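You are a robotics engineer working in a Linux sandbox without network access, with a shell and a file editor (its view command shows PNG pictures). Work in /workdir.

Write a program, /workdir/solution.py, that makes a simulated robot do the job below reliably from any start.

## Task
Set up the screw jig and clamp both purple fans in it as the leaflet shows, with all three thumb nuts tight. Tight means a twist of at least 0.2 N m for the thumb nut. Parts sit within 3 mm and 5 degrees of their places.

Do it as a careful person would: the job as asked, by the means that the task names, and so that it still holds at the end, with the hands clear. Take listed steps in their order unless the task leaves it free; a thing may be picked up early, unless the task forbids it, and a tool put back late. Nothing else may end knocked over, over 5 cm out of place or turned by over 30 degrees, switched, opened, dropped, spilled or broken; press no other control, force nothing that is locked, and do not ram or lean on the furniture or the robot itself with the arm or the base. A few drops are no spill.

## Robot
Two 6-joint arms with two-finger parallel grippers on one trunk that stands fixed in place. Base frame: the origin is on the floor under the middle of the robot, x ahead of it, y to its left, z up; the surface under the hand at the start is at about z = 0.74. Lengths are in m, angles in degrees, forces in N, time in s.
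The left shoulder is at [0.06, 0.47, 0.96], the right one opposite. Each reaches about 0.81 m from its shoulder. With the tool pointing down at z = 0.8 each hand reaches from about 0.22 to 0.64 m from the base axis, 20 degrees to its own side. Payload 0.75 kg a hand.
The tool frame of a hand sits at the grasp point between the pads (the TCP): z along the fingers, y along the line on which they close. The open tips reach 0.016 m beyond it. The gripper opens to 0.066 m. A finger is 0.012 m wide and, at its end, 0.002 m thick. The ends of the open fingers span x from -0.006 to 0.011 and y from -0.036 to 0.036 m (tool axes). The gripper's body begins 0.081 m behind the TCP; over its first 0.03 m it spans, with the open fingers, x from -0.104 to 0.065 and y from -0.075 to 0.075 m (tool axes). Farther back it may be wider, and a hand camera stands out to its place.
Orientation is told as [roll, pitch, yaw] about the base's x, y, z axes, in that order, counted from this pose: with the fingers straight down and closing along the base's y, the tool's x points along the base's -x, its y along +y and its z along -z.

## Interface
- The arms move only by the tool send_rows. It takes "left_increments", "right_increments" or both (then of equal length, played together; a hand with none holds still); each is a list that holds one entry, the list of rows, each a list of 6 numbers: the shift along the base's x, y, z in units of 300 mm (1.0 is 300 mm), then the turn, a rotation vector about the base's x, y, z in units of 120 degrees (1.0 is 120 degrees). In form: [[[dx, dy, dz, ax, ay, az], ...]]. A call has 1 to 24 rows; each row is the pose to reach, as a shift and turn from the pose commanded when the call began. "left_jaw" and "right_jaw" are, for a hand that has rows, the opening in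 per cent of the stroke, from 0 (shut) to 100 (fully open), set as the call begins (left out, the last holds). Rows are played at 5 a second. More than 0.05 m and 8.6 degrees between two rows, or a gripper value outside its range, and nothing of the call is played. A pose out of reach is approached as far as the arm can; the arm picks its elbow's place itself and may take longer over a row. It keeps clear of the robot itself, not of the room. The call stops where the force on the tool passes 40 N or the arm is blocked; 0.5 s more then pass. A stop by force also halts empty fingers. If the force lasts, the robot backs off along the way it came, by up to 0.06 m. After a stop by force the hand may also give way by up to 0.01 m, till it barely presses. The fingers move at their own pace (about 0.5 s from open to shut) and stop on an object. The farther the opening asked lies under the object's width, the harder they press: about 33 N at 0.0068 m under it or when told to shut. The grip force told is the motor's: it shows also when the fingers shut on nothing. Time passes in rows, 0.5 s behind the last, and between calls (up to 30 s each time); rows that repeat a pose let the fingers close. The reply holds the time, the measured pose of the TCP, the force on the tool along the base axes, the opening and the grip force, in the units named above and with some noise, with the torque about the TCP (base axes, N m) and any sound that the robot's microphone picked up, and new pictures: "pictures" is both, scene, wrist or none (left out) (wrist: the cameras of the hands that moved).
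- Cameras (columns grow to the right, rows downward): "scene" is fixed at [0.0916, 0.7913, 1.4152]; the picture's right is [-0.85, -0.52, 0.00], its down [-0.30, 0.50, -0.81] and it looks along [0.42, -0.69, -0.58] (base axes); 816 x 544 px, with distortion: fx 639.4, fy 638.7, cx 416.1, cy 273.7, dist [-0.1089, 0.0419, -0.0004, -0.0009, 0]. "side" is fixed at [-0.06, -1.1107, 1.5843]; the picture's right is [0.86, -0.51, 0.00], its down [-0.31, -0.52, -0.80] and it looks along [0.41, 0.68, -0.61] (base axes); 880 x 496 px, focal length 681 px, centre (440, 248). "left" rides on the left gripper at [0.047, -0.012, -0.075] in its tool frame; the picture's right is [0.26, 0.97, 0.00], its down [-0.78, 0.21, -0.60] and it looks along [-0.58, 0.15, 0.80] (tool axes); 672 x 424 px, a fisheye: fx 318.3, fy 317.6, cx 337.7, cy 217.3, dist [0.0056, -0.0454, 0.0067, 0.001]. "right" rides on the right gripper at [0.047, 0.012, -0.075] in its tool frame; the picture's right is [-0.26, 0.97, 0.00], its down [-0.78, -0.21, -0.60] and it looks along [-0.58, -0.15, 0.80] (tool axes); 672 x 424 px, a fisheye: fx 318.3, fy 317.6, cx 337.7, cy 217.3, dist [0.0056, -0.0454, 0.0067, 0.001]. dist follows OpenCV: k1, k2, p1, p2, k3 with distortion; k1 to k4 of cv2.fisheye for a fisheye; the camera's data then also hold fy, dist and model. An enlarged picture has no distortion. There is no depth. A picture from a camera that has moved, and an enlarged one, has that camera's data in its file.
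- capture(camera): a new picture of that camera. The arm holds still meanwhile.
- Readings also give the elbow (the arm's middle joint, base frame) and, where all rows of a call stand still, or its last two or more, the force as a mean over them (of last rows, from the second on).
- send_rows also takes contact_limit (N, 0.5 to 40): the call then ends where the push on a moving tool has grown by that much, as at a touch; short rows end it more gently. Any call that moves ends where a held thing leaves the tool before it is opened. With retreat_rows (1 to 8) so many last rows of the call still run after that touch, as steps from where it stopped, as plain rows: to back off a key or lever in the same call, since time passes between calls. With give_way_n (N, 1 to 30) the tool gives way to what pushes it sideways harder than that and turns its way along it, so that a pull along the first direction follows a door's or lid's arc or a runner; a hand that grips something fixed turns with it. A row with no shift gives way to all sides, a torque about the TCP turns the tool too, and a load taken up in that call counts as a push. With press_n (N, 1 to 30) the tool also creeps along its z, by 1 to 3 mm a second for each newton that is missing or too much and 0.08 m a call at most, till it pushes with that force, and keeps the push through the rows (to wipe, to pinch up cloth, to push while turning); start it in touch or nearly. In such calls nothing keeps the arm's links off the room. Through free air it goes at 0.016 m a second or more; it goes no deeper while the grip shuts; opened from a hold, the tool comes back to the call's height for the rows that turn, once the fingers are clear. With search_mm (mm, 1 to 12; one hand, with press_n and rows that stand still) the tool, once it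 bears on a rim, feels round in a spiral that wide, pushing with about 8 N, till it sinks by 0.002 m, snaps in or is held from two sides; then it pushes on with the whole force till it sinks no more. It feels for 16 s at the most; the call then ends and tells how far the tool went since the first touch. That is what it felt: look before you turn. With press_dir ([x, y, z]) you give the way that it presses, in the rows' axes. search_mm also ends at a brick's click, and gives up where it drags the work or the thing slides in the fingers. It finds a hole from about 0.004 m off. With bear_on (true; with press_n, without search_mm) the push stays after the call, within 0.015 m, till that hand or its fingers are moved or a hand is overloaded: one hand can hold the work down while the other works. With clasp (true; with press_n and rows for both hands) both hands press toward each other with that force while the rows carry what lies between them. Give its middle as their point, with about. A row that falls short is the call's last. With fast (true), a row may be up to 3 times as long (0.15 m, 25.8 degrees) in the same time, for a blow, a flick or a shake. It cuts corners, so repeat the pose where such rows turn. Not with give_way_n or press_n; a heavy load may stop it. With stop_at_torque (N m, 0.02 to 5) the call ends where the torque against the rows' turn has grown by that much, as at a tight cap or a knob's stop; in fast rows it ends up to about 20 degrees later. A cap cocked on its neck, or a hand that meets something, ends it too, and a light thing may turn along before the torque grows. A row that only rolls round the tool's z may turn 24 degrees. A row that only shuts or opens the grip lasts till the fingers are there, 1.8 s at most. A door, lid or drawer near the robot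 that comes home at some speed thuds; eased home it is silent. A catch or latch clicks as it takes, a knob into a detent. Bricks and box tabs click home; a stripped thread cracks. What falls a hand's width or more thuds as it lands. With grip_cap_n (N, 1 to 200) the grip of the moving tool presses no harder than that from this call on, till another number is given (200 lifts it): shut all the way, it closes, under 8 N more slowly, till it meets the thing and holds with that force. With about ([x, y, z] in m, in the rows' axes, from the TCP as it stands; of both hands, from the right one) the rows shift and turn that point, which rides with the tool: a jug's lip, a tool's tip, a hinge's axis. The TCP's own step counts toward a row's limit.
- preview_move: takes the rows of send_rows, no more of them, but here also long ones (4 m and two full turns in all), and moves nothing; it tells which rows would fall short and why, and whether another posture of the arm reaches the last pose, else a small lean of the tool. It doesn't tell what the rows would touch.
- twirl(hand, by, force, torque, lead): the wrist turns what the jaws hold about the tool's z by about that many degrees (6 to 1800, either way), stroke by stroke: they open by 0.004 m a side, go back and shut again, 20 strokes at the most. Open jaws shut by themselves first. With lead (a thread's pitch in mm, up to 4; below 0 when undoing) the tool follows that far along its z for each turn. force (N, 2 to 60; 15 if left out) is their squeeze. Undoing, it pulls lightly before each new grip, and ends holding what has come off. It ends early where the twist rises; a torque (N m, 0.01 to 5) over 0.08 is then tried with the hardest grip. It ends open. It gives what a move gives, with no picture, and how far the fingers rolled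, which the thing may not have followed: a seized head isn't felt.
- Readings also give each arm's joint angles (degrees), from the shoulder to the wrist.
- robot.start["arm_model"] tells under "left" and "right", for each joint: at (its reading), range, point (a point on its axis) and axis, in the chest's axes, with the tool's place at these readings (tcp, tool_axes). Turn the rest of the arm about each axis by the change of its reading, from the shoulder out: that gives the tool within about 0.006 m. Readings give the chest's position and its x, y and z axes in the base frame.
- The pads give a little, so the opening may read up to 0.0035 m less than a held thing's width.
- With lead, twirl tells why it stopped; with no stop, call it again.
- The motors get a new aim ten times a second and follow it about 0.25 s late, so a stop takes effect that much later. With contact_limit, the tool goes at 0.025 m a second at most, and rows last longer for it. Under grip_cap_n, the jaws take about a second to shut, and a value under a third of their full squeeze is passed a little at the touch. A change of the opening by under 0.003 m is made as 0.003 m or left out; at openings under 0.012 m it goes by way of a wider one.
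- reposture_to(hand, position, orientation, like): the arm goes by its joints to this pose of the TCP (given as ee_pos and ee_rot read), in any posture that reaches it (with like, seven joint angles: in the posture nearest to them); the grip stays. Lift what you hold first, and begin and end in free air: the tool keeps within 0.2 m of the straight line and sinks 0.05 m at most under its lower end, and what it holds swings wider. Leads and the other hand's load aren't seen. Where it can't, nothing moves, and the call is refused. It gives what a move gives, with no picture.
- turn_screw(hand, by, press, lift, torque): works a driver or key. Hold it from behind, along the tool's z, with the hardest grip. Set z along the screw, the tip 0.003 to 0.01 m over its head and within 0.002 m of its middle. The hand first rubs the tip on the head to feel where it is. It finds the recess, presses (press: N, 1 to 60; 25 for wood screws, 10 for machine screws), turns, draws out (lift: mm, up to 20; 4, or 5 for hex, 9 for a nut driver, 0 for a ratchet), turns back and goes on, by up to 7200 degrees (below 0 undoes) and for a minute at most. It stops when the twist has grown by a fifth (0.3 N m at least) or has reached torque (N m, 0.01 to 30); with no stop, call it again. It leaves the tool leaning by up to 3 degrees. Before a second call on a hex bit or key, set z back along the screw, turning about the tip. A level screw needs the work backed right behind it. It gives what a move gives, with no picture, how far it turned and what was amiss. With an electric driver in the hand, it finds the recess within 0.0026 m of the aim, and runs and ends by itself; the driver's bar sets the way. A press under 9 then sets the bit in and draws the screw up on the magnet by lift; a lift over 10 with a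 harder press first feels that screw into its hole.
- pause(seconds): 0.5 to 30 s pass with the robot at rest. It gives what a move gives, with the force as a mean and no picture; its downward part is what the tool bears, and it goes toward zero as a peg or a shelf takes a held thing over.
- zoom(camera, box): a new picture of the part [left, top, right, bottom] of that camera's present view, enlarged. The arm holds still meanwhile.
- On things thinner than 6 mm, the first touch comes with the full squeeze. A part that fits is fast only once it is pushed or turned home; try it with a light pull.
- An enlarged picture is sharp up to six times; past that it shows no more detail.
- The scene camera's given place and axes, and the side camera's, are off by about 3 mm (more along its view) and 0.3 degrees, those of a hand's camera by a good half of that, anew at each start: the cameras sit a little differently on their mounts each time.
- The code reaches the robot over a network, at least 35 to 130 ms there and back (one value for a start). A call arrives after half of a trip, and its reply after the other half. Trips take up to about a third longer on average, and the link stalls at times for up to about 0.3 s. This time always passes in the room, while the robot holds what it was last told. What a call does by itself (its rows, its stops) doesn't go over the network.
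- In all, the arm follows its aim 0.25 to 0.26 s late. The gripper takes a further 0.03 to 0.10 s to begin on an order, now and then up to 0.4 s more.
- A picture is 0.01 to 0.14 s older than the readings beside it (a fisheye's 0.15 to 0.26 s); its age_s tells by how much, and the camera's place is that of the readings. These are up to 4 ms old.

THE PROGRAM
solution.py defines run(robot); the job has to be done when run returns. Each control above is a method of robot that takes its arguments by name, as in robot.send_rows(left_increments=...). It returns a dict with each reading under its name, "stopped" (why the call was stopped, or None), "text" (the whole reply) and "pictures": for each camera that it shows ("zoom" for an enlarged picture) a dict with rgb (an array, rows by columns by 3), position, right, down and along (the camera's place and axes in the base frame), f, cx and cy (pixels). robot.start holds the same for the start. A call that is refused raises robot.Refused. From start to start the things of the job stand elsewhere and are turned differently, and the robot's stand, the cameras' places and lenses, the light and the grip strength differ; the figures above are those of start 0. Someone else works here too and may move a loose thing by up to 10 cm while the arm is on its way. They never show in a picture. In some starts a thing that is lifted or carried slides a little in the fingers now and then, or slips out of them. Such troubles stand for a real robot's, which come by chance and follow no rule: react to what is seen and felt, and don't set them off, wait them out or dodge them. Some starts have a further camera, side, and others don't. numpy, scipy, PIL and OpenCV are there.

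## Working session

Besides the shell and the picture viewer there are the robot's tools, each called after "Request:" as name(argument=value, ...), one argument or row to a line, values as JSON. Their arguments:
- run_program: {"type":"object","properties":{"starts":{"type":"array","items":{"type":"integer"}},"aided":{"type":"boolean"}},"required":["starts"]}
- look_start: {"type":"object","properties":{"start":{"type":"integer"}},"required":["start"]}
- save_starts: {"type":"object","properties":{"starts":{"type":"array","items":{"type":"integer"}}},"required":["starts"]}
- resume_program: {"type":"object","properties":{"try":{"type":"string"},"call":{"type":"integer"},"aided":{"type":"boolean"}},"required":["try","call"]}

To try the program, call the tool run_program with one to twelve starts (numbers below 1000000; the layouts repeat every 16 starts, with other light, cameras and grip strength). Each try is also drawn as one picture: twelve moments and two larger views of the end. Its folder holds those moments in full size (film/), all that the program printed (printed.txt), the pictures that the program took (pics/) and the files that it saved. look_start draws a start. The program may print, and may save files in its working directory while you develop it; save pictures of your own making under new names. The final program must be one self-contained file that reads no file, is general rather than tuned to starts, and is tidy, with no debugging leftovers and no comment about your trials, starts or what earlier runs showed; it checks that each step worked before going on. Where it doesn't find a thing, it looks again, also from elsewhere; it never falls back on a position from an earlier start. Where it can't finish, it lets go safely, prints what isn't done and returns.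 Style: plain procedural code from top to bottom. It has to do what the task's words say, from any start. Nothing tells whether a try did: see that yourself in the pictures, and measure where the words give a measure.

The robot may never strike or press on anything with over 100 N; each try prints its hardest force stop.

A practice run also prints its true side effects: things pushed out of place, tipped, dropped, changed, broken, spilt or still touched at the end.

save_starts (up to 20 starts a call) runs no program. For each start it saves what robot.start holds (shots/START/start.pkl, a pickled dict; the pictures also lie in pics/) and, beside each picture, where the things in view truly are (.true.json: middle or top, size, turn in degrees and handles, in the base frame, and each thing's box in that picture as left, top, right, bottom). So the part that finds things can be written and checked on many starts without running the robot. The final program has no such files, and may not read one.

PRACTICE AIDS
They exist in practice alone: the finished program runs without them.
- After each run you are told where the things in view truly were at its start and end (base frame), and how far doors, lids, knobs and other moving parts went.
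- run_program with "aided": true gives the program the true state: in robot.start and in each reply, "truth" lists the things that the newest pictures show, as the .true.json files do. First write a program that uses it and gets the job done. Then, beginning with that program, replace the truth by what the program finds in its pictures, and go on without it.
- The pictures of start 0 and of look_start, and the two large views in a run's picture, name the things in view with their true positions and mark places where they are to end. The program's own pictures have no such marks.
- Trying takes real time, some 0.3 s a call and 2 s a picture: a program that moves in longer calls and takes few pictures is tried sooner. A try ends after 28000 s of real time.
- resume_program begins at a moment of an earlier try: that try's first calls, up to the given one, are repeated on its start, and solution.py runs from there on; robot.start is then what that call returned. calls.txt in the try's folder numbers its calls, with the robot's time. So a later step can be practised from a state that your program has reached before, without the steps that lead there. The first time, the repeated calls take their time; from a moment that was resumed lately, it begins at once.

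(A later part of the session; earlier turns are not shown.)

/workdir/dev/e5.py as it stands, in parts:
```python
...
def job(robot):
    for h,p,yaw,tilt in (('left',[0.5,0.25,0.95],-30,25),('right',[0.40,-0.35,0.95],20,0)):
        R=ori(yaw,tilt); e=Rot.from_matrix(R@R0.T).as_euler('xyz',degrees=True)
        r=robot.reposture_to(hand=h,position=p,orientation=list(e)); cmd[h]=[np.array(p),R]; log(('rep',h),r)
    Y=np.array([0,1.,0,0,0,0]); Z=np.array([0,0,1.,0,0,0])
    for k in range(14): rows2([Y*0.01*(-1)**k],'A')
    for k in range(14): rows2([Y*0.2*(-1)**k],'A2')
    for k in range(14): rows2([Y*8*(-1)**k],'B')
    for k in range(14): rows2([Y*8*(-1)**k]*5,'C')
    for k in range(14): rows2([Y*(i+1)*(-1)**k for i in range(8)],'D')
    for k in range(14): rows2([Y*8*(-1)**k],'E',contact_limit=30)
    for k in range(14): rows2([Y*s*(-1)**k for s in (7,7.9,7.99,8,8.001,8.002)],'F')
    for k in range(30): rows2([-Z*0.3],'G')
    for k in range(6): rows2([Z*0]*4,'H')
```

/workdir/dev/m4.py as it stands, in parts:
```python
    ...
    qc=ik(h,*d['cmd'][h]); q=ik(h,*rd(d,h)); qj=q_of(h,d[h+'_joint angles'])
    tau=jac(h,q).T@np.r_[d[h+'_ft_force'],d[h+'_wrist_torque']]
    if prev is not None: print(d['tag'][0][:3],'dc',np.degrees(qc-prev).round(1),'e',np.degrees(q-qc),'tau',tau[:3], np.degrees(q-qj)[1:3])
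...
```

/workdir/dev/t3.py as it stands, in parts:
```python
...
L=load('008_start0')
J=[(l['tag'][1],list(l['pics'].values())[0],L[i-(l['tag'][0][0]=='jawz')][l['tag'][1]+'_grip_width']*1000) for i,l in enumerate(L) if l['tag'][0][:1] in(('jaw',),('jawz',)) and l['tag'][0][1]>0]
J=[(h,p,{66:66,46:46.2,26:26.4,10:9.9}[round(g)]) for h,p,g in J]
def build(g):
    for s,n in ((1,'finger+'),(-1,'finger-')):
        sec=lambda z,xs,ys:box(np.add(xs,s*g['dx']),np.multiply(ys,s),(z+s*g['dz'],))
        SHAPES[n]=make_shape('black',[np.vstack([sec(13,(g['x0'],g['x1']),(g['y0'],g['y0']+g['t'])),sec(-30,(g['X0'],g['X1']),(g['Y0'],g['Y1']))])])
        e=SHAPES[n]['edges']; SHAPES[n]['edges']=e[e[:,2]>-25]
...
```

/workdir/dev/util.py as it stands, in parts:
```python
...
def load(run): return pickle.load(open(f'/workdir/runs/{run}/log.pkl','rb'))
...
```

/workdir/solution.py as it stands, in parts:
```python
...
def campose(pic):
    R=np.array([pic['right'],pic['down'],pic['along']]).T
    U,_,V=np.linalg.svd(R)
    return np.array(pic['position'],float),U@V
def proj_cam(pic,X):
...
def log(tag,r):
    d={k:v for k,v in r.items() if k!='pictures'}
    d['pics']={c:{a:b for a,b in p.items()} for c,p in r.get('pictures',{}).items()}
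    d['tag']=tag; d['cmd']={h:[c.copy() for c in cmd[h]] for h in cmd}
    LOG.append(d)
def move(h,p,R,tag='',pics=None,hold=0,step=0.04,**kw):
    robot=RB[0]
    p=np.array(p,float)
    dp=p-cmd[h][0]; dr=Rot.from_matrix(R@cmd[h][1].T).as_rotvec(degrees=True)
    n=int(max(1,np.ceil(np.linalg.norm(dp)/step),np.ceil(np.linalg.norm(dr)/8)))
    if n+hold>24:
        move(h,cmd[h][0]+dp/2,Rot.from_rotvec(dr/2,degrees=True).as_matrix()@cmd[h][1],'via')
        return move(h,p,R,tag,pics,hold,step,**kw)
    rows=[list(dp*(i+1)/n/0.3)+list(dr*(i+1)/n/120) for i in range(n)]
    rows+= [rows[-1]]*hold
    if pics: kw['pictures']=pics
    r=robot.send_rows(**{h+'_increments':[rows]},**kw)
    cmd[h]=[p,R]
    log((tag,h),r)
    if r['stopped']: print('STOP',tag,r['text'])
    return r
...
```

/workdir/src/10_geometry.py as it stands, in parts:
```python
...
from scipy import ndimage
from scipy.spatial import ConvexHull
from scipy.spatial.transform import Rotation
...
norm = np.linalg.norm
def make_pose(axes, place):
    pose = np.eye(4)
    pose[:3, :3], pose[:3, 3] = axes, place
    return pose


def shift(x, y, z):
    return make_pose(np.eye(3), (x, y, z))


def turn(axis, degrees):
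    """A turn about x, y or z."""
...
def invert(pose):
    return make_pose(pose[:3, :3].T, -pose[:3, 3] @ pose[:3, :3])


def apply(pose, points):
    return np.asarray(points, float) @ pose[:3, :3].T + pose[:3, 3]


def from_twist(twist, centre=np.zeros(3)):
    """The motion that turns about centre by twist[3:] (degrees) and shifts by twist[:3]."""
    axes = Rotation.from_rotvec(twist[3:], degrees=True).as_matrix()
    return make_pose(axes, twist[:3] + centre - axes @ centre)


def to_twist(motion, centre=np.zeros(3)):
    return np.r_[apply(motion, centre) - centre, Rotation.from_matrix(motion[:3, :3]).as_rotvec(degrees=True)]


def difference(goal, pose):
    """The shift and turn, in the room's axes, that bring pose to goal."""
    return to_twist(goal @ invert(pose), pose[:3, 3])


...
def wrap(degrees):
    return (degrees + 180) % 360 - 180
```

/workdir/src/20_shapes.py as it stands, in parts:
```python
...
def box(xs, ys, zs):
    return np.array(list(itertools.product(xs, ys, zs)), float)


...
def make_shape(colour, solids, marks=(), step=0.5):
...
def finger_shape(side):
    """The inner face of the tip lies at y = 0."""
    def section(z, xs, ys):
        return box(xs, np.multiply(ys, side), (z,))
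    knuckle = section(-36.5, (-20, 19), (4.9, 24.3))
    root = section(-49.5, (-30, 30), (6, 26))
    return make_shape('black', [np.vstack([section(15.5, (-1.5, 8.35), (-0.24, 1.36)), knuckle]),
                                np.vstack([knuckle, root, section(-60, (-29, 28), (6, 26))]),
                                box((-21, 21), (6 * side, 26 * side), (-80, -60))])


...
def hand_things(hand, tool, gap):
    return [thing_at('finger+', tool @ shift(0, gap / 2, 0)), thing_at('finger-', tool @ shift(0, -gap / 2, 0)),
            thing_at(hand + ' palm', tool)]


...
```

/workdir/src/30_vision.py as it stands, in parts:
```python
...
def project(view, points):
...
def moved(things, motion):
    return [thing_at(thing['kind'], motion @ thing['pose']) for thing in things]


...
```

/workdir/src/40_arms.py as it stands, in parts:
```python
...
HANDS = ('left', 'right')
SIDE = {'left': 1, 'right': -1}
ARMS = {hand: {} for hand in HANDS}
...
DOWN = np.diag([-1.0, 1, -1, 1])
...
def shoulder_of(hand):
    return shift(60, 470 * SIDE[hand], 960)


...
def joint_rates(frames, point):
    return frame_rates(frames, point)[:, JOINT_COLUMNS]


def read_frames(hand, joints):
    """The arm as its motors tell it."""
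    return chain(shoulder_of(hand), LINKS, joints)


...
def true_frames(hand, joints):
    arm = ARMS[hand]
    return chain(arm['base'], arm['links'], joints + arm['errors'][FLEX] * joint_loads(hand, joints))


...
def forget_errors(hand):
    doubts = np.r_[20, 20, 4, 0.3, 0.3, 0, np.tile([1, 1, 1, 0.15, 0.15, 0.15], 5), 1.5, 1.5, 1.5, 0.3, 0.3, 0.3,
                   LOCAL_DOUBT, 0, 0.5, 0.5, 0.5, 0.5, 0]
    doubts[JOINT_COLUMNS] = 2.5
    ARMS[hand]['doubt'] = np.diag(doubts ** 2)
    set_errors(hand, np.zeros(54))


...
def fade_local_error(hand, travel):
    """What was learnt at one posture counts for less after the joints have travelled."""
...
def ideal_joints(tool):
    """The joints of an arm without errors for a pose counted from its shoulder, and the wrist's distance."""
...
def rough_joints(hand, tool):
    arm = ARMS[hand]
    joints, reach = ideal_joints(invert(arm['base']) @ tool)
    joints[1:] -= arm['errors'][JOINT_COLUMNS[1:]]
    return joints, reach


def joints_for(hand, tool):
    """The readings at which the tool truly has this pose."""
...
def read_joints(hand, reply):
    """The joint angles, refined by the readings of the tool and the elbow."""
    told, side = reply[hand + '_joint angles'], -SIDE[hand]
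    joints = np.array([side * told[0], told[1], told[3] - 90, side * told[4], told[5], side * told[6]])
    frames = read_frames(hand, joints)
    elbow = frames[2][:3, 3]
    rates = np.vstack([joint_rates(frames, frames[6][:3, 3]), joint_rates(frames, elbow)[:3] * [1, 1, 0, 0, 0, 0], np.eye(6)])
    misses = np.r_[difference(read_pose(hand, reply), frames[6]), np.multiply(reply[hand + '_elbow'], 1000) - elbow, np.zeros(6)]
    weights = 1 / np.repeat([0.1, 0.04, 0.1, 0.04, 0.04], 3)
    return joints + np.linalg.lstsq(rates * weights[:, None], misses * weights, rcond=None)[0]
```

```bash
cd /workdir && python3 - <<'E'
s=open('src/20_shapes.py').read()
s=s.replace('''    return make_shape('black', [np.vstack([section(15.5, (-1.5, 8.35), (-0.24, 1.36)), knuckle]),
                                np.vstack([knuckle, root, section(-60, (-29, 28), (6, 26))]),
                                box((-21, 21), (6 * side, 26 * side), (-80, -60))])
''','''    shape = make_shape('black', [np.vstack([section(15.5, (-1.5, 8.35), (-0.24, 1.36)), knuckle]),
                                 np.vstack([knuckle, root, section(-60, (-29, 28), (6, 26))]),
                                 box((-21, 21), (6 * side, 26 * side), (-80, -60))])
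    return dict(shape, edges=shape['edges'][shape['edges'][:, 2] > -22])
''')
open('src/20_shapes.py','w').write(s)
s=open('src/10_geometry.py').read()
s=s.replace('from scipy.spatial import ConvexHull','from scipy.optimize import nnls\nfrom scipy.spatial import ConvexHull')
open('src/10_geometry.py','w').write(s)
E
cat > src/50_motion.py <<'E'

# ---------------------------------------------------------------- moving
# A joint trails its aim by a lag that depends on the way it last moved. The lags are learnt
# from the readings and added to the aims.

WORLD = {}
STROKE = 66
ROW_UNITS = np.repeat([300, 120], 3)
FIRST_LAGS = {1: (-0.2, 0.15, -0.3, -0.35, 0.0, -0.3), -1: (0.2, 2.0, 0.6, 0.35, 0.55, 0.3)}


def take_readings(reply):
    for hand, arm in ARMS.items():
        if hand + '_joint angles' in reply:
            joints = read_joints(hand, reply)
            fade_local_error(hand, norm(joints - arm.get('joints', joints)))
            arm.update(joints=joints, gap=1000 * reply[hand + '_grip_width'], force=np.array(reply[hand + '_ft_force']))


def command(control, **arguments):
    reply = getattr(WORLD['robot'], control)(**arguments)
    take_readings(reply)
    return reply


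def tool_of(hand):
    return true_frames(hand, ARMS[hand]['joints'])[6]


def lag_for(arm, way):
    return np.where(way > 0, arm['lags'][1], arm['lags'][-1])


def lose_aim(hand):
    """After a stop or a press only the readings tell, roughly, what the arm is aiming at."""
    arm = ARMS[hand]
    arm.update(aim=arm['joints'] - lag_for(arm, arm['way']), aim_known=False)


def reset_aim(hand, joints):
    """Moves through free air to these joints, by a control that leaves the aim exactly known."""
    pose = read_frames(hand, joints)[6] @ DOWN
    command('reposture_to', hand=hand, position=(pose[:3, 3] / 1000).tolist(),
            orientation=Rotation.from_matrix(pose[:3, :3]).as_euler('xyz', degrees=True).tolist())
    ARMS[hand].update(aim=joints, aim_known=True, way=np.ones(6), lags={w: np.array(lag) for w, lag in FIRST_LAGS.items()})


def play(hand, aims, **options):
    """Sends joint aims as rows. Tells whether all of them were played."""
    arm = ARMS[hand]
    for first in range(0, len(aims), 20):
        start = read_frames(hand, arm['aim'])[6]
        rows = [(difference(read_frames(hand, aim)[6], start) / ROW_UNITS).tolist() for aim in aims[first:first + 20]]
        reply = command('send_rows', **{hand + '_increments': [rows]}, **options)
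        arm['aim'] = aims[first:first + 20][-1]
        if reply['stopped'] or 'press_n' in options:
            lose_aim(hand)
        if reply['stopped']:
            return False
    return True


def steps_between(hand, first, last, pace):
    """Joint values from first to last, with the tool at most pace millimetres or 8 degrees from one to the next."""
    for count in itertools.count(1):
        steps = np.linspace(first, last, count + 1)
        poses = [read_frames(hand, step)[6] for step in steps]
        twists = np.array([difference(b, a) for a, b in zip(poses, poses[1:])])
        if norm(twists[:, :3], axis=1).max() < pace and norm(twists[:, 3:], axis=1).max() < 8:
            return list(steps[1:])


def follow(hand, path, pace=40, free=True, **options):
    """Moves through a list of joint readings. In free air the lags are learnt at the end."""
    arm = ARMS[hand]
    aims, now, way, edge = [arm['aim']], arm['joints'], arm['way'], arm['joints']
    for goal in path:
        for step in steps_between(hand, now, goal, pace):
            turned = (step - now) * way < -0.02
            way, edge = np.where(turned, -way, way), np.where(turned, now, edge)
            aim = step - lag_for(arm, way)
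            aims += steps_between(hand, aims[-1], np.where((aim - aims[-1]) * way > 0, aim, aims[-1]), 48)
            now = np.where((step - now) * way > 0, step, now)
    pushed, arm['way'] = np.abs(aims[-1] - aims[0]) > 0.005, way
    if not play(hand, aims[1:] + aims[-1:], **options):
        return False
    if free:
        stuck = pushed & (np.abs(arm['joints'] - edge) < 0.25 * np.abs(now - edge))
        for sign, lags in arm['lags'].items():
            lags[pushed & (way == sign)] = (arm['joints'] - arm['aim'] - 0.05 * sign * stuck)[pushed & (way == sign)]
    return True


def line_to(hand, goal, start=None):
    """Joints along the straight way to a pose of the tool."""
    start = tool_of(hand) if start is None else start
    twist = difference(goal, start)
    count = int(max(norm(twist[:3]) / 12, norm(twist[3:]) / 6)) + 1
    return [joints_for(hand, from_twist(twist * (i + 1) / count, start[:3, 3]) @ start) for i in range(count)]


def settle(hand, goal, point, tolerances):
    """Creeps up to a pose of the tool, if possible without turning any joint back.

    The tolerances are for the shift of the point, given in the tool's frame, and for the turn.
    """
    arm = ARMS[hand]
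    for _ in range(12):
        frames = true_frames(hand, arm['joints'])
        centre = apply(frames[6], point)
        miss = to_twist(goal @ invert(frames[6]), centre) / tolerances
        if norm(miss) < 1:
            return True
        rates = joint_rates(frames, centre) / np.reshape(tolerances, (6, 1))
        way = arm['way']
        for flips in sorted(itertools.product((1, -1), repeat=6), key=lambda flips: -np.dot(flips, (2, 4, 3, 1, 1, 1))):
            step, rest = nnls(np.vstack([rates * way * flips, 0.2 * np.eye(6)]), np.r_[miss, np.zeros(6)])
            if rest < 0.6 + 0.05 * norm(miss):
                break
        if not follow(hand, [arm['joints'] + 0.85 * step * way * flips]):
            return False
    return False


def set_gap(hand, gap, **options):
    play(hand, [ARMS[hand]['aim']], **{hand + '_jaw': 100 * min(gap, STROKE) / STROKE}, **options)


# ---------------------------------------------------------------- looking

def placed(view):
    """The view with its camera and fingers where the arm's present errors put them."""
    tool = true_frames(view['owner'], view['joints'])[6]
    return dict(view, tool=tool, pose=tool @ ARMS[view['owner']]['mount'], hand=hand_things(view['owner'], tool, view['gap'])[:2])


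def view_of(hand, picture):
    return placed(dict(picture, owner=hand, joints=ARMS[hand]['joints'], gap=ARMS[hand]['gap']))


def look(hand):
    return view_of(hand, command('capture', camera=hand)['pictures'][hand])


def look_closely(view, points):
    """An enlarged picture of these points, from where the view was taken."""
    pixels, size = project(view, points), np.array(view['rgb'].shape[1::-1]) - 1
    half = np.clip(0.5 * np.ptp(pixels, axis=0).max() + 12, 56, 200)
    centre = np.clip((pixels.min(0) + pixels.max(0)) / 2, half, size - half)
    corners = np.r_[centre - half, centre + half].astype(int).tolist()
    return view_of(view['owner'], command('zoom', camera=view['owner'], box=corners)['pictures']['zoom'])


def find_mount(hand, picture):
    """Corrects the camera's place on the hand by where it sees the fingers."""
    arm = ARMS[hand]
    given = make_pose(np.array([picture['right'], picture['down'], picture['along']]).T, np.multiply(picture['position'], 1000))
    mount = from_twist(to_twist(invert(read_frames(hand, arm['joints'])[6]) @ given))
    fingers = hand_things(hand, np.eye(4), arm['gap'])[:2]
    fits = [fit(dict(picture, pose=mount, hand=[]), fingers, [], [(mount, (2, 2, 2, 0.03, 0.03, 0.03))]) for _ in range(3)]
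    best = max(fits, key=lambda result: result['count'])
    arm['mount'] = invert(best['motion']) @ mount
    return best['share'] > 0.5


def wake_up(robot):
    WORLD.update(robot=robot)
    for hand in HANDS:
        ARMS[hand].clear()
        forget_errors(hand)
    take_readings(robot.start)
    for hand in HANDS:
        find_mount(hand, robot.start['pictures'][hand])
E
cat > dev/wrap.py <<'E'

# ======== development wrapper
import pickle as _pk, time as _tm, os as _os, traceback as _tb
class _Rec:
    def __init__(s,robot): s.r=robot; s.start=robot.start; s.Refused=robot.Refused; s.n=0; s.f=open('rec.pkl','wb'); s.dump('start',{},robot.start); s.clock=robot.start.get('clock',0)
    def dump(s,name,kw,reply):
        d={k:v for k,v in reply.items() if k!='pictures'}
        d['pictures']={c:dict(p,rgb=cv2.imencode('.png',p['rgb'],[cv2.IMWRITE_PNG_COMPRESSION,1])[1]) for c,p in reply.get('pictures',{}).items()}
        _pk.dump((name,kw,d),s.f); s.f.flush()
    def __getattr__(s,name):
        def call(**kw):
            reply=getattr(s.r,name)(**kw); s.n+=1; s.dump(name,kw,reply); s.last=reply; s.clock=reply.get('clock',s.clock)
            if reply.get('stopped'): say('STOPPED',name,reply['stopped'])
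            return reply
        return call
_LOG=open('log.txt','w')
np.set_printoptions(precision=2,suppress=True,linewidth=200)
def say(*a):
    r=WORLD.get('robot'); print('[%d %.0f]'%(r.n,r.clock) if r else '',*[round(float(x),2) if isinstance(x,(float,np.floating)) else x for x in a],file=_LOG,flush=True)
_run=run
def run(robot):
    t=_tm.time(); c=_tm.process_time()
    try: _run(_Rec(robot))
    except Exception: say(_tb.format_exc()); print(_tb.format_exc()[-600:])
    say('real',_tm.time()-t,'cpu',_tm.process_time()-c)
E
cat > dev/x1.py <<'E'
def run(robot):
    wake_up(robot)
    rng=np.random.default_rng(1)
    for h in HANDS:
        s=SIDE[h]; arm=ARMS[h]
        reset_aim(h,joints_for(h,shift(250,500*s,1000)@DOWN))
    for h in HANDS:
        s=SIDE[h]; arm=ARMS[h]
        for k in range(14):
            while True:
                g=shift(rng.uniform(350,600),s*rng.uniform(-50,200),900)@turn('z',-s*rng.uniform(-10,90))@turn('y',-rng.uniform(0,45))@DOWN
                q,r=rough_joints(h,g)
                if 480<r<598 and q[4]>15: break
            follow(h,[joints_for(h,shift(0,0,40)@g)])
            follow(h,line_to(h,shift(0,0,8)@g),12)
            e0=difference(shift(0,0,8)@g,tool_of(h))
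            g=from_twist(rng.normal(size=6)*[1.2,1.2,1,.5,.5,.3],g[:3,3])@g
            n=robot.n; ok=settle(h,g,(0,0,30),np.array([.2,.2,1,.4,.4,1 if k%2 else .12]))
            e1=to_twist(g@invert(tool_of(h)),apply(g,(0,0,30))); n=robot.n-n
            follow(h,line_to(h,shift(0,0,-4)@g),2); e2=to_twist(shift(0,0,-4)@g@invert(tool_of(h)),apply(g,(0,0,30)))
            follow(h,line_to(h,shift(0,0,-14)@g),3); e3=to_twist(shift(0,0,-14)@g@invert(tool_of(h)),apply(g,(0,0,30)))
            say(h,int(r),'land',e0[:3],'settle',ok,n,e1[:3],'down4',e2[:3],'down14',e3[:3],arm['lags'][1],arm['lags'][-1])
            follow(h,line_to(h,shift(0,0,40)@g),20)
        follow(h,[joints_for(h,shift(250,500*s,1000)@DOWN)])
E
cat > build.sh <<'E'
#!/bin/bash
# build.sh            -> final solution ; build.sh dev [extra files] -> with the development wrapper
cd /workdir
if [ "$1" = dev ]; then shift; cat src/*.py "$@" dev/wrap.py > solution.py; else cat src/*.py | python3 dev/strip.py > solution.py; fi
python3 -m py_compile solution.py && wc -l solution.py
E
chmod +x build.sh; ./build.sh dev dev/x1.py
```

```text
863 solution.py
```

Request:
run_program(
  starts=[0,5],
  aided=true,
)

```text
start 0: the program ran to its end; ended at 597 s after 458 calls; force stops 0; side effects: none; picture: runs/009_start0/film.png
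truly, at the start (base frame, m): jig plate middle [0.495, 0.0, 0.781], turned -90.0 degrees; locating pin middle [0.548, 0.468, 0.76], turned 149.0 degrees; guide bush middle [0.34, 0.17, 0.75], turned 151.0 degrees; locating pin middle [0.314, 0.029, 0.76], turned -155.0 degrees; guide bush middle [0.425, 0.279, 0.75], turned 39.0 degrees; locating pin middle [0.593, 0.438, 0.76], turned 56.0 degrees; guide bush middle [0.302, 0.292, 0.75], turned 91.0 degrees; locating pin middle [0.342, 0.08, 0.76], turned -16.0 degrees; guide bush middle [0.422, 0.181, 0.75], turned -6.0 degrees; handle saddle middle [0.311, -0.113, 0.749], turned 21.0 degrees; purple hand fan middle [0.56, 0.241, 0.761], turned -91.0 degrees; spacer sleeve middle [0.39, -0.437, 0.756], turned -13.0 degrees; handle saddle middle [0.347, -0.495, 0.749], turned 120.0 degrees; purple hand fan middle [0.55, 0.36, 0.761], turned -90.0 degrees; spacer sleeve middle [0.546, -0.443, 0.756], turned 153.0 degrees; tail stop middle [0.449, -0.306, 0.75], turned -5.0 degrees
truly, at the end (base frame, m): jig plate middle [0.495, 0.0, 0.781], turned -90.0 degrees; locating pin middle [0.548, 0.468, 0.76], turned 149.0 degrees; guide bush middle [0.34, 0.17, 0.75], turned 151.0 degrees; locating pin middle [0.314, 0.029, 0.76], turned -155.0 degrees; guide bush middle [0.425, 0.279, 0.75], turned 39.0 degrees; locating pin middle [0.593, 0.438, 0.76], turned 56.0 degrees; guide bush middle [0.302, 0.292, 0.75], turned 91.0 degrees; locating pin middle [0.342, 0.08, 0.76], turned -16.0 degrees; guide bush middle [0.422, 0.181, 0.75], turned -6.0 degrees; handle saddle middle [0.311, -0.113, 0.749], turned 21.0 degrees; purple hand fan middle [0.56, 0.241, 0.761], turned -91.0 degrees; spacer sleeve middle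 [0.39, -0.437, 0.756], turned -13.0 degrees; handle saddle middle [0.347, -0.495, 0.749], turned 120.0 degrees; purple hand fan middle [0.55, 0.36, 0.761], turned -90.0 degrees; spacer sleeve middle [0.546, -0.443, 0.756], turned 153.0 degrees; tail stop middle [0.449, -0.306, 0.75], turned -5.0 degrees

start 5: the program ran to its end; ended at 592 s after 479 calls; force stops 0; side effects: none; picture: runs/009_start5/film.png
truly, at the start (base frame, m): jig plate middle [0.445, 0.15, 0.781], turned -90.0 degrees; locating pin middle [0.257, 0.47, 0.76], turned -25.0 degrees; guide bush middle [0.376, 0.352, 0.75], turned 176.0 degrees; locating pin middle [0.624, 0.3, 0.76], turned 25.0 degrees; guide bush middle [0.276, 0.29, 0.75], turned -126.0 degrees; locating pin middle [0.242, 0.504, 0.76], turned -71.0 degrees; guide bush middle [0.325, 0.573, 0.75], turned 106.0 degrees; locating pin middle [0.272, 0.237, 0.76], turned -53.0 degrees; guide bush middle [0.283, 0.1, 0.75], turned 122.0 degrees; handle saddle middle [0.273, -0.014, 0.749], turned 67.0 degrees; purple hand fan middle [0.522, 0.393, 0.761], turned -94.0 degrees; spacer sleeve middle [0.493, -0.193, 0.756], turned -165.0 degrees; handle saddle middle [0.283, -0.322, 0.749], turned -12.0 degrees; purple hand fan middle [0.471, 0.522, 0.761], turned -93.0 degrees; spacer sleeve middle [0.29, -0.094, 0.756], turned 66.0 degrees; tail stop middle [0.476, -0.238, 0.75], turned -6.0 degrees
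truly, at the end (base frame, m): jig plate middle [0.445, 0.15, 0.781], turned -90.0 degrees; locating pin middle [0.257, 0.47, 0.76], turned -25.0 degrees; guide bush middle [0.376, 0.352, 0.75], turned 176.0 degrees; locating pin middle [0.624, 0.3, 0.76], turned 25.0 degrees; guide bush middle [0.276, 0.29, 0.75], turned -126.0 degrees; locating pin middle [0.242, 0.504, 0.76], turned -71.0 degrees; guide bush middle [0.325, 0.573, 0.75], turned 106.0 degrees; locating pin middle [0.272, 0.237, 0.76], turned -53.0 degrees; guide bush middle [0.283, 0.1, 0.75], turned 122.0 degrees; handle saddle middle [0.273, -0.014, 0.749], turned 67.0 degrees; purple hand fan middle [0.522, 0.393, 0.761], turned -94.0 degrees; spacer sleeve middle [0.493, -0.193, 0.756], turned -165.0 degrees; handle saddle middle [0.283, -0.322, 0.749], turned -12.0 degrees; purple hand fan middle [0.471, 0.522, 0.761], turned -93.0 degrees; spacer sleeve middle [0.29, -0.094, 0.756], turned 66.0 degrees; tail stop middle [0.476, -0.238, 0.75], turned -6.0 degrees
```

```bash
cd /workdir && cat runs/009_start0/log.txt | cut -c1-230; cat runs/009_start5/log.txt | cut -c1-130
```

```text
[18 26] left 513 land [ 1.54 -0.83  1.61] settle False 12 [ 1.81 -0.29  0.6 ] down4 [-0.    1.44  0.09] down14 [-1.79  0.61 -2.9 ] [-0.06  0.49 -0.3  -0.17 -0.48  0.17] [ 0.06  2.86  0.39 -0.07  0.52 -0.09]
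[35 48] left 521 land [0.01 0.62 1.75] settle False 12 [-0.54  0.32 -0.92] down4 [-1.59  0.01 -1.69] down14 [ 0.48  0.02 -0.72] [ 0.04  0.2   0.02 -0.22 -0.2  -0.02] [ 0.16  2.84  0.41 -0.2   0.33  0.09]
[52 69] left 500 land [ 1.93 -2.06  2.78] settle False 12 [-0.23 -0.85  0.57] down4 [-2.73  2.38 -0.42] down14 [ 0.32  1.49 -0.94] [-0.17  0.15  0.3  -0.02 -0.66 -0.01] [-0.05  2.43  1.37  0.47 -0.15  0.09]
[69 91] left 496 land [-0.49 -1.04 -2.35] settle False 12 [0.54 0.11 0.01] down4 [ 1.43  1.47 -1.5 ] down14 [ 1.71 -0.35  0.61] [-0.16  0.22  0.28  0.2   0.06  0.64] [ 0.2   2.89  0.63 -0.55  0.08 -0.26]
[86 112] left 514 land [-1.63  0.86 -5.6 ] settle False 12 [ 0.15 -1.58  0.81] down4 [-0.53  1.06 -1.81] down14 [ 0.12 -0.58 -2.02] [-0.15  0.16  0.15 -0.08 -0.16  0.64] [ 0.21  2.77  0.67 -0.07  0.2   0.09]
[103 135] left 561 land [-0.03  0.69  1.71] settle False 12 [ 0.9   0.11 -0.48] down4 [ 0.8  -0.08 -2.64] down14 [-1.44 -0.11 -0.77] [-0.12  0.13  0.46 -0.04 -0.56  0.03] [ 0.    2.74  1.49  0.11 -0.29  0.08]
[120 155] left 573 land [-0.83 -0.34  2.72] settle False 12 [ 0.06 -1.41  6.2 ] down4 [ 1.49 -0.16  2.39] down14 [-0.53  1.01 -2.95] [-0.11  0.46 -0.26 -0.15  0.8  -0.1 ] [ 0.03  3.06 -1.1   0.23  0.49 -0.09]
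[135 174] left 595 land [1.46 0.48 2.08] settle True 10 [-0.03 -0.13  0.1 ] down4 [ 1.56 -1.09  8.34] down14 [-1.02 -0.92 -5.15] [-0.17  0.68  0.52  0.13  0.17 -0.32] [ 0.1   3.61  0.21  0.07 -0.02  0.11]
[152 196] left 484 land [ 1.92 -0.42 11.81] settle False 12 [ 0.44  0.05 -0.79] down4 [-0.55  0.91 -1.67] down14 [-1.36  0.53  0.63] [-0.2   0.5  -0.4   0.03  0.2  -0.14] [0.17 2.51 0.34 0.28 0.27 0.21]
[160 208] left 595 land [ 1.49 -0.2  11.37] settle True 3 [0.13 0.1  0.07] down4 [ 1.16  0.81 -0.74] down14 [ 0.29 -0.04  9.4 ] [-0.24  0.77 -0.41 -0.05 -0.44 -0.2 ] [-0.01  3.34  1.51 -0.    0.36 -0.1 ]
[177 229] left 550 land [0.76 1.51 4.23] settle False 12 [-0.7  -0.59 -0.46] down4 [-0.53 -2.43  0.46] down14 [-0.12  0.85  2.53] [ 0.07  0.9  -0.22 -0.13 -0.03 -0.05] [0.18 3.03 0.85 0.46 0.28 0.14]
[187 243] left 495 land [ 0.95 -0.39 -3.79] settle True 5 [0.15 0.02 0.2 ] down4 [-0.77  1.89 -1.61] down14 [ 0.55 -0.74 -0.52] [-0.05  0.24  0.21  0.01 -0.04 -0.45] [0.08 3.15 0.72 0.28 0.03 0.16]
[204 264] left 491 land [-0.58  0.8  -0.37] settle False 12 [ 0.35 -0.03  1.23] down4 [2.06 0.55 0.68] down14 [ 0.38  0.09 -0.09] [ 0.06  0.4  -0.12 -1.06  0.07  0.55] [ 0.11  2.99  0.72 -0.1   0.44  1.02]
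[221 285] left 525 land [-1.4  -0.29 -0.49] settle False 12 [-0.29  1.18  0.22] down4 [-1.17  0.04 -1.66] down14 [-0.58  0.99 -0.4 ] [-0.02  0.45 -0.1  -0.16 -0.41 -0.12] [ 0.13  2.97  0.39 -0.3   0.02  0.02]
[239 313] right 517 land [1.1  4.14 4.8 ] settle False 12 [1.39 1.76 0.69] down4 [-1.13 -0.62  1.68] down14 [-0.66 -0.71 -2.33] [-0.07  0.4   0.11 -0.16 -0.34 -0.12] [-0.01  2.52  0.75 -0.09  0.19  0.03]
[256 334] right 522 land [ 3.05 -0.16  0.05] settle False 12 [-0.31 -0.11 -1.13] down4 [0.8  0.85 0.16] down14 [ 0.8  -0.08  0.41] [-0.15  0.33  0.35 -0.08 -0.38 -0.04] [0.19 2.3  0.87 0.17 0.07 0.02]
[273 356] right 585 land [-2.51  1.05 -2.49] settle False 12 [-0.11 -0.47  0.35] down4 [-1.5   1.41 -3.  ] down14 [-0.31  0.51 -4.27] [-0.12  0.02  0.87 -0.08  0.54  0.37] [ 0.11  2.85 -0.67  0.09 -0.22  0.21]
[290 377] right 494 land [-2.41  1.66 -2.93] settle False 12 [0.3  1.48 0.96] down4 [ 0.75 -1.92 -2.24] down14 [-0.76 -0.55 -0.06] [-0.14  0.63 -0.05  0.4  -0.25  0.41] [ 0.11  2.5   0.67 -0.15  0.16  0.19]
[307 398] right 527 land [ 1.84 -0.54  3.74] settle False 12 [ 0.17  1.5  -0.75] down4 [-0.12 -0.08 -1.87] down14 [ 0.28 -0.38 -1.2 ] [-0.18  0.54 -0.19  0.05 -0.23 -0.66] [0.03 2.64 0.34 0.49 0.43 0.06]
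[324 420] right 530 land [2.25 1.56 2.42] settle False 12 [-0.57 -0.01 -1.59] down4 [1.29 2.11 2.3 ] down14 [ 2.22 -0.92 -0.12] [ 0.01  0.5   0.01 -0.31  0.43 -0.2 ] [0.06 2.99 0.19 0.18 0.3  0.24]
[337 438] right 554 land [-0.03 -0.54  1.53] settle True 8 [ 0.06  0.12 -0.23] down4 [ 0.09 -0.56 -0.85] down14 [0.3  1.04 0.79] [-0.21  0.42  0.21 -0.12 -0.17 -0.08] [ 0.14  3.05  0.55  0.18  0.25 -0.18]
[354 460] right 570 land [-1.05 -2.57 -4.99] settle False 12 [-0.69 -0.86 -2.14] down4 [ 0.5   0.2  -0.97] down14 [-2.4  -0.66 -1.84] [-0.08  0.24  1.1  -0.12 -0.38  0.14] [ 0.03  2.51 -0.11 -0.1  -0.15 -0.17]
[371 482] right 587 land [-1.66  0.8  -1.7 ] settle False 12 [-0.09 -0.52  1.52] down4 [-1.25 -1.13  1.46] down14 [-0.15 -1.13 -3.65] [-0.1   0.53 -0.5  -0.21  0.66 -0.13] [0.13 3.02 0.52 0.11 0.54 0.06]
[388 503] right 520 land [-0.29 -2.54 -3.81] settle False 12 [ 0.01 -0.19  1.43] down4 [-0.57  0.66 -1.42] down14 [-0.34 -0.61 -0.55] [-0.12  0.55 -0.28 -0.07  0.19 -0.13] [-0.    2.46  0.44  0.36  0.41 -0.08]
[405 525] right 485 land [-0.41  1.04 -0.84] settle False 12 [-0.54  0.87  2.22] down4 [0.76 0.39 2.05] down14 [ 0.05 -0.75 -1.01] [-0.22  0.29 -0.2  -0.69  0.23 -0.03] [0.19 2.81 0.41 0.04 0.31 0.66]
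[422 547] right 490 land [-0.02  1.36  1.14] settle False 12 [1.63 1.62 2.38] down4 [-0.4   0.14  0.06] down14 [-1.12 -2.68 -2.97] [-0.09  0.16  0.12  0.16 -0.22 -0.15] [0.   2.44 0.69 0.28 0.35 0.1 ]
[439 570] right 483 land [-2.57 -1.34  0.97] settle False 12 [-0.   -0.09 -0.15] down4 [-1.32 -0.12 -2.51] down14 [0.04 0.77 0.79] [-0.14  0.41 -0.08 -0.63 -0.04  0.14] [ 0.1   2.29  0.66 -0.37  0.29  0.66]
[456 591] right 531 land [ 0.94 -1.44 -2.51] settle False 12 [0.33 2.1  2.49] down4 [ 2.17  0.38 -1.44] down14 [0.04 0.53 0.06] [ 0.14  0.17  0.41 -0.19  0.02  0.38] [ 0.1   2.64  1.05 -0.48  0.13  0.29]
[458 597] real 540.12 cpu 5.37
[18 25] left 513 land [ 0.29 -0.64 -2.01] settle False 12 [ 0.61 -0.26 -0.19] down4 [ 0.69 -0.41  2.1 ] down14 [ 1.19 -1.84  1.92]
[35 46] left 521 land [-1.    0.32 -0.85] settle False 12 [ 0.05 -0.45  0.46] down4 [-1.17  1.38 -0.41] down14 [ 0.27 -1.49  1.4 ]
[52 66] left 500 land [ 0.47  0.7  -1.61] settle False 12 [-0.13  0.09  0.36] down4 [-1.49  0.32 -2.73] down14 [ 1.28 -0.26  1.16]
[69 87] left 496 land [-1.34 -1.16 -1.92] settle False 12 [ 0.08  1.22 -0.71] down4 [ 0.7  -0.13  0.27] down14 [1.23 0.96 0.28] [-
[86 108] left 514 land [-0.11  0.02  0.51] settle False 12 [ 3.31 -2.46  0.81] down4 [ 0.96 -0.35  1.38] down14 [-2.08  0.51 -3.33
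[103 128] left 561 land [-0.04  1.    1.38] settle False 12 [ 0.88  0.69 -1.38] down4 [-0.63 -0.57 -0.51] down14 [-0.43  0.62 -2.3
[120 148] left 573 land [ 1.84 -0.23  8.6 ] settle False 12 [-2.23  1.89 -2.08] down4 [-1.5   0.29 -1.79] down14 [-1.07  0.05 -1.8
[137 169] left 595 land [ 1.05 -0.07  4.14] settle False 12 [-2.33  1.73 -8.77] down4 [-0.11  0.31 -3.62] down14 [ 0.13  0.18 -2.4
[154 189] left 484 land [ 0.45 -1.47  1.42] settle False 12 [ 0.4  -0.62 -0.89] down4 [-1.11  0.7  -0.63] down14 [-0.79  0.57 -0.8
[171 210] left 595 land [ 0.16 -1.67  8.74] settle False 12 [ 0.51 -0.01 -1.13] down4 [-1.35 -2.12  2.46] down14 [-0.82  0.69 -2.9
[188 230] left 550 land [-0.   -0.41 -1.23] settle False 12 [ 0.08  0.32 -0.8 ] down4 [-1.24 -1.27 -0.21] down14 [0.66 0.37 3.1 ] 
[205 250] left 495 land [ 1.42 -0.17  0.15] settle False 12 [-0.15 -0.37  0.76] down4 [ 0.19 -1.08  0.54] down14 [ 0.05  1.16 -0.2
[222 270] left 491 land [-0.3  -0.89 -0.28] settle False 12 [ 0.78 -0.06 -0.14] down4 [-0.41 -0.03 -0.5 ] down14 [-0.18 -0.15  0.5
[239 290] left 525 land [1.79 2.68 1.92] settle False 12 [1.44 2.02 2.19] down4 [ 0.83  0.6  -2.07] down14 [2.16 0.5  1.15] [-0.05
[257 317] right 517 land [-1.38 -0.66 -1.38] settle False 12 [ 0.81  0.91 -0.36] down4 [-0.43  1.24 -0.2 ] down14 [-1.13 -1.37 -2.
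[274 338] right 522 land [1.22 1.   0.82] settle False 12 [-0.09 -0.38 -0.26] down4 [ 0.3  -0.76 -0.06] down14 [ 0.44 -0.56 -1.03]
[291 359] right 585 land [-0.32  0.28  3.2 ] settle False 12 [0.2  0.16 0.27] down4 [-0.89 -0.75 -3.16] down14 [0.1  0.31 0.43] [-
[308 378] right 494 land [-0.23  1.52  3.39] settle False 12 [ 0.19 -0.08 -0.21] down4 [1.5  0.31 2.08] down14 [0.69 0.06 0.1 ] [-
[325 398] right 527 land [-1.23 -0.09 -2.45] settle False 12 [1.04 0.85 1.77] down4 [0.6  0.16 0.08] down14 [ 0.12 -0.62 -1.48] [-
[342 419] right 530 land [ 0.09  1.54 -1.8 ] settle False 12 [-1.68 -1.5  -2.8 ] down4 [-0.08  0.09 -0.27] down14 [ 0.54  0.28 -0.
[359 440] right 554 land [1.57 0.69 3.82] settle False 12 [-2.39 -0.71  0.6 ] down4 [-1.08  0.47 -0.87] down14 [ 1.04 -0.31 -1.15]
[376 461] right 570 land [-0.65 -0.72  1.72] settle False 12 [-0.95 -1.1  -2.76] down4 [-0.69  0.61 -0.32] down14 [-0.88  0.08 -1.
[393 483] right 587 land [-1.36  0.25 -1.35] settle False 12 [-0.79 -0.28 -0.81] down4 [0.05 0.39 0.43] down14 [ 0.37 -0.1   0.17]
[409 502] right 520 land [ 0.26 -0.18  4.4 ] settle True 11 [ 0.01  0.09 -0.37] down4 [-0.42  0.35  0.65] down14 [ 0.42 -0.62 -1.9
[426 523] right 485 land [0.99 0.81 3.38] settle False 12 [ 1.01  0.39 -0.26] down4 [ 0.13 -0.24  0.29] down14 [ 0.71  0.73 -0.84]
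[443 545] right 490 land [-0.41 -1.36 -2.11] settle False 12 [ 0.38 -0.16  0.98] down4 [-0.09  0.43 -0.53] down14 [ 0.73  0.28 -0.
[460 566] right 483 land [-1.06  0.8   0.34] settle False 12 [ 1.11 -0.18  1.15] down4 [-1.71 -0.41 -1.23] down14 [-1.06  0.79 -0.
[477 586] right 531 land [ 0.78  1.32 -0.18] settle False 12 [-1.78 -0.9  -0.88] down4 [ 1.   -1.36 -0.17] down14 [0.62 0.63 0.61]
[479 592] real 539.94 cpu 5.82
```

```bash
cd /workdir && cat >> dev/lib.py <<'E'
def records(run,pics=True):
    out=[]
    with open(f'/workdir/runs/{run}/rec.pkl','rb') as f:
        while True:
            try: n,kw,d=pickle.load(f)
            except (EOFError,pickle.UnpicklingError): break
            if pics:
                for p in d['pictures'].values(): p['rgb']=cv2.imdecode(p['rgb'],1)
            out.append((n,kw,d))
    return out
def say(*a): print(*[round(float(x),2) if isinstance(x,(float,np.floating)) else x for x in a])
def aimtrace(R,h):
    out=[];P=None
    for i,(n,kw,d) in enumerate(R):
        if n=='reposture_to' and kw['hand']==h: P=make_pose(Rotation.from_euler('xyz',kw['orientation'],degrees=True).as_matrix(),np.array(kw['position'])*1000)@DOWN; rows=[P]
        elif n=='send_rows' and h+'_increments' in kw:
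            rows=[from_twist(np.array(r)*ROW_UNITS,P[:3,3])@P for r in kw[h+'_increments'][0]]; P=rows[-1]
        else: continue
        out.append((i,np.array([ideal_joints(invert(shoulder_of(h))@p)[0] for p in rows]),read_joints(h,d)))
    return out
E
cat > dev/t7.py <<'E'
exec(open('/workdir/dev/lib.py').read())
R=records('009_start0',False); T=aimtrace(R,'left')
for (i,a,q),(_,a0,q0) in list(zip(T[1:],T))[17:52]:
    print('%3d %2d'%(i,len(a)),' | '.join('%6.2f %6.2f %5.2f'%(a[-1][j]-a0[-1][j],q[j]-q0[j],q[j]-a[-1][j]) for j in range(6)))
E
python3 dev/t7.py
```

```text
 20 11  -7.42  -7.21  0.17 |   3.98   1.71  0.23 |  -3.43  -3.50  0.97 |  23.63  23.41 -0.32 |   5.97   5.87 -0.49 | -84.54 -84.62  0.29
 21  4  -0.21  -0.31  0.06 |   1.81   2.01  0.42 |   4.95   3.71 -0.26 |   0.81   1.03 -0.09 |  -5.88  -5.07  0.32 |  -1.39  -1.70 -0.02
 22  2  -0.00  -0.13 -0.06 |   0.44   0.68  0.67 |   0.20   0.39 -0.07 |  -0.22   0.02  0.14 |  -0.23  -0.16  0.38 |  -0.61  -0.68 -0.10
 23  2   0.20   0.07 -0.19 |  -0.00   0.02  0.68 |  -1.47  -0.82  0.58 |  -0.55  -0.78 -0.08 |   1.07   0.47 -0.22 |  -0.00  -0.03 -0.13
 24  2   0.18   0.24 -0.14 |   0.11  -0.03  0.55 |  -0.00   0.02  0.60 |   0.00  -0.05 -0.14 |   0.10  -0.00 -0.32 |   0.02   0.08 -0.07
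 25  2  -0.00  -0.01 -0.15 |   0.00   0.22  0.77 |   0.92  -0.11 -0.43 |   0.00  -0.06 -0.20 |  -0.92  -0.08  0.52 |   0.44   0.44 -0.07
 26  2   0.01   0.01 -0.14 |  -2.12   0.00  2.89 |   0.72   0.78 -0.37 |   0.00   0.10 -0.10 |  -0.57  -0.61  0.48 |   0.20  -0.01 -0.29
 27  2   0.01   0.04 -0.12 |  -0.45  -0.24  3.11 |   0.08   0.14 -0.30 |   0.02  -0.06 -0.17 |  -0.08  -0.13  0.44 |   0.27   0.34 -0.22
 28  2  -0.00  -0.01 -0.13 |  -0.23  -0.50  2.84 |  -0.00   0.30 -0.00 |   0.02   0.05 -0.14 |  -0.03  -0.40  0.07 |   0.03   0.30  0.05
 29  2   0.01   0.17  0.04 |   2.36  -0.04  0.44 |   0.31   0.67  0.36 |   0.00  -0.11 -0.25 |  -0.00  -0.18 -0.11 |   0.00   0.13  0.18
 30  2  -0.00  -0.00  0.04 |   0.02   0.00  0.43 |  -0.68  -0.01  1.03 |  -0.41  -0.13  0.04 |  -0.18  -0.01  0.06 |   0.42  -0.02 -0.26
 31  2   0.00  -0.02  0.01 |   0.07   0.04  0.40 |  -0.50  -1.02  0.51 |  -0.13  -0.37 -0.20 |  -0.00   0.23  0.30 |   0.35   0.58 -0.02
 32  2  -0.00  -0.03 -0.02 |   0.18   0.06  0.28 |  -0.00  -0.05  0.46 |   0.11   0.26 -0.05 |   0.96   0.46 -0.20 |   0.00  -0.03 -0.05
 33  2   0.00   0.04  0.02 |   0.16   0.15  0.27 |  -0.05  -0.10  0.41 |   0.01  -0.04 -0.10 |  -0.31  -0.08  0.04 |  -0.42  -0.27  0.09
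 34  4  -0.21  -0.06  0.17 |   0.28   0.23  0.21 |   0.58   0.33  0.17 |   0.49   0.55 -0.04 |  -0.60  -0.59  0.05 |  -0.93  -1.10 -0.08
 35  5  -0.11  -0.12  0.16 |   0.70   0.69  0.20 |   1.05   0.90  0.02 |   0.15   0.03 -0.17 |  -1.47  -1.18  0.33 |  -0.27  -0.11  0.09
 36  6   0.00  -0.01  0.15 |  -5.50  -3.00  2.70 |  -5.88  -4.91  0.98 |  -0.85  -0.70 -0.02 |   8.48   7.90 -0.25 |   2.32   2.00 -0.23
 37  6   0.42   0.36  0.08 |  -5.42  -5.28  2.83 |   7.94   6.54 -0.42 | -13.47 -13.44  0.00 |   6.41   6.72  0.05 |  36.95  37.40  0.22
 38  4  -0.12  -0.05  0.15 |   4.15   1.19 -0.12 |   4.03   5.12  0.67 |  -0.00  -0.07 -0.06 |  -5.82  -6.23 -0.36 |  -0.40  -0.06  0.55
 39  2  -0.03  -0.02  0.16 |   0.62   1.04  0.29 |   0.00   0.05  0.72 |  -0.06   0.03  0.04 |  -1.13  -0.84 -0.07 |  -0.45  -0.82  0.19
 40  2  -0.02  -0.01  0.17 |   0.00   0.01  0.30 |  -0.68  -0.50  0.90 |  -0.00  -0.04 -0.00 |  -0.00   0.01 -0.06 |   0.25   0.01 -0.06
 41  2  -0.17  -0.10  0.25 |   0.01  -0.07  0.22 |  -0.00   0.03  0.94 |   0.61   0.40 -0.21 |   0.00  -0.01 -0.08 |   0.05  -0.02 -0.13
 42  2  -0.09  -0.14  0.20 |   0.00   0.03  0.25 |   0.00  -0.01  0.93 |   0.06   0.17 -0.10 |  -0.00  -0.07 -0.14 |   0.01  -0.00 -0.14
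 43  2  -0.01  -0.06  0.15 |   0.03   0.10  0.33 |  -0.02  -0.32  0.63 |   0.00   0.07 -0.03 |   0.00   0.06 -0.08 |   0.05  -0.04 -0.23
 44  2  -0.00  -0.02  0.13 |   0.02  -0.01  0.30 |   0.00  -0.04  0.59 |   0.09  -0.00 -0.13 |   0.21   0.26 -0.03 |  -0.49   0.04  0.30
 45  2   0.08  -0.01  0.05 |   0.05   0.06  0.31 |   0.05  -0.07  0.47 |   0.05  -0.01 -0.19 |  -0.00   0.06  0.03 |  -0.09  -0.00  0.39
 46  2   0.09   0.03 -0.01 |  -2.59  -0.47  2.43 |   0.16   0.09  0.40 |  -0.00   0.09 -0.10 |   0.06  -0.08 -0.11 |  -0.13  -0.40  0.13
 47  2   0.07  -0.02 -0.09 |   0.00  -0.04  2.39 |   0.66   0.16 -0.10 |  -0.34  -0.25 -0.01 |  -0.66   0.09  0.63 |   0.69   0.44 -0.13
 48  2   0.15   0.03 -0.21 |  -0.04  -0.00  2.43 |   0.64   0.91  0.17 |  -0.03   0.04  0.06 |  -0.81  -1.15  0.28 |   0.00   0.05 -0.08
 49  2   0.09   0.11 -0.19 |   2.32   0.00  0.11 |  -0.95  -0.08  1.05 |  -0.10  -0.05  0.11 |   0.98   0.33 -0.37 |   0.05   0.12 -0.01
 50  2   0.05   0.07 -0.17 |   0.25   0.11 -0.04 |  -0.50  -0.18  1.37 |  -0.17  -0.05  0.24 |   0.31   0.06 -0.61 |  -0.00   0.04  0.03
 51  3  -0.43  -0.10  0.16 |   0.40   0.76  0.33 |   0.00  -0.66  0.71 |   0.50   0.25 -0.02 |  -1.22  -0.38  0.22 |  -0.35  -0.15  0.23
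 52  5  -0.01  -0.22 -0.05 |   0.32   0.15  0.15 |   2.08   1.68  0.30 |  -0.41   0.03  0.42 |  -1.49  -1.86 -0.15 |  -0.14  -0.29  0.09
 53  6   0.33   0.23 -0.15 |  -5.20  -2.22  3.13 |  -6.77  -6.99  0.08 |  -0.30  -0.63  0.10 |   9.55   9.65 -0.05 |   0.44   0.10 -0.25
 54  9   1.85   1.91 -0.09 |   5.76   3.46  0.83 |   3.75   3.04 -0.62 | -25.63 -25.24  0.49 | -37.17 -36.46  0.66 |  56.92  56.82 -0.36
```

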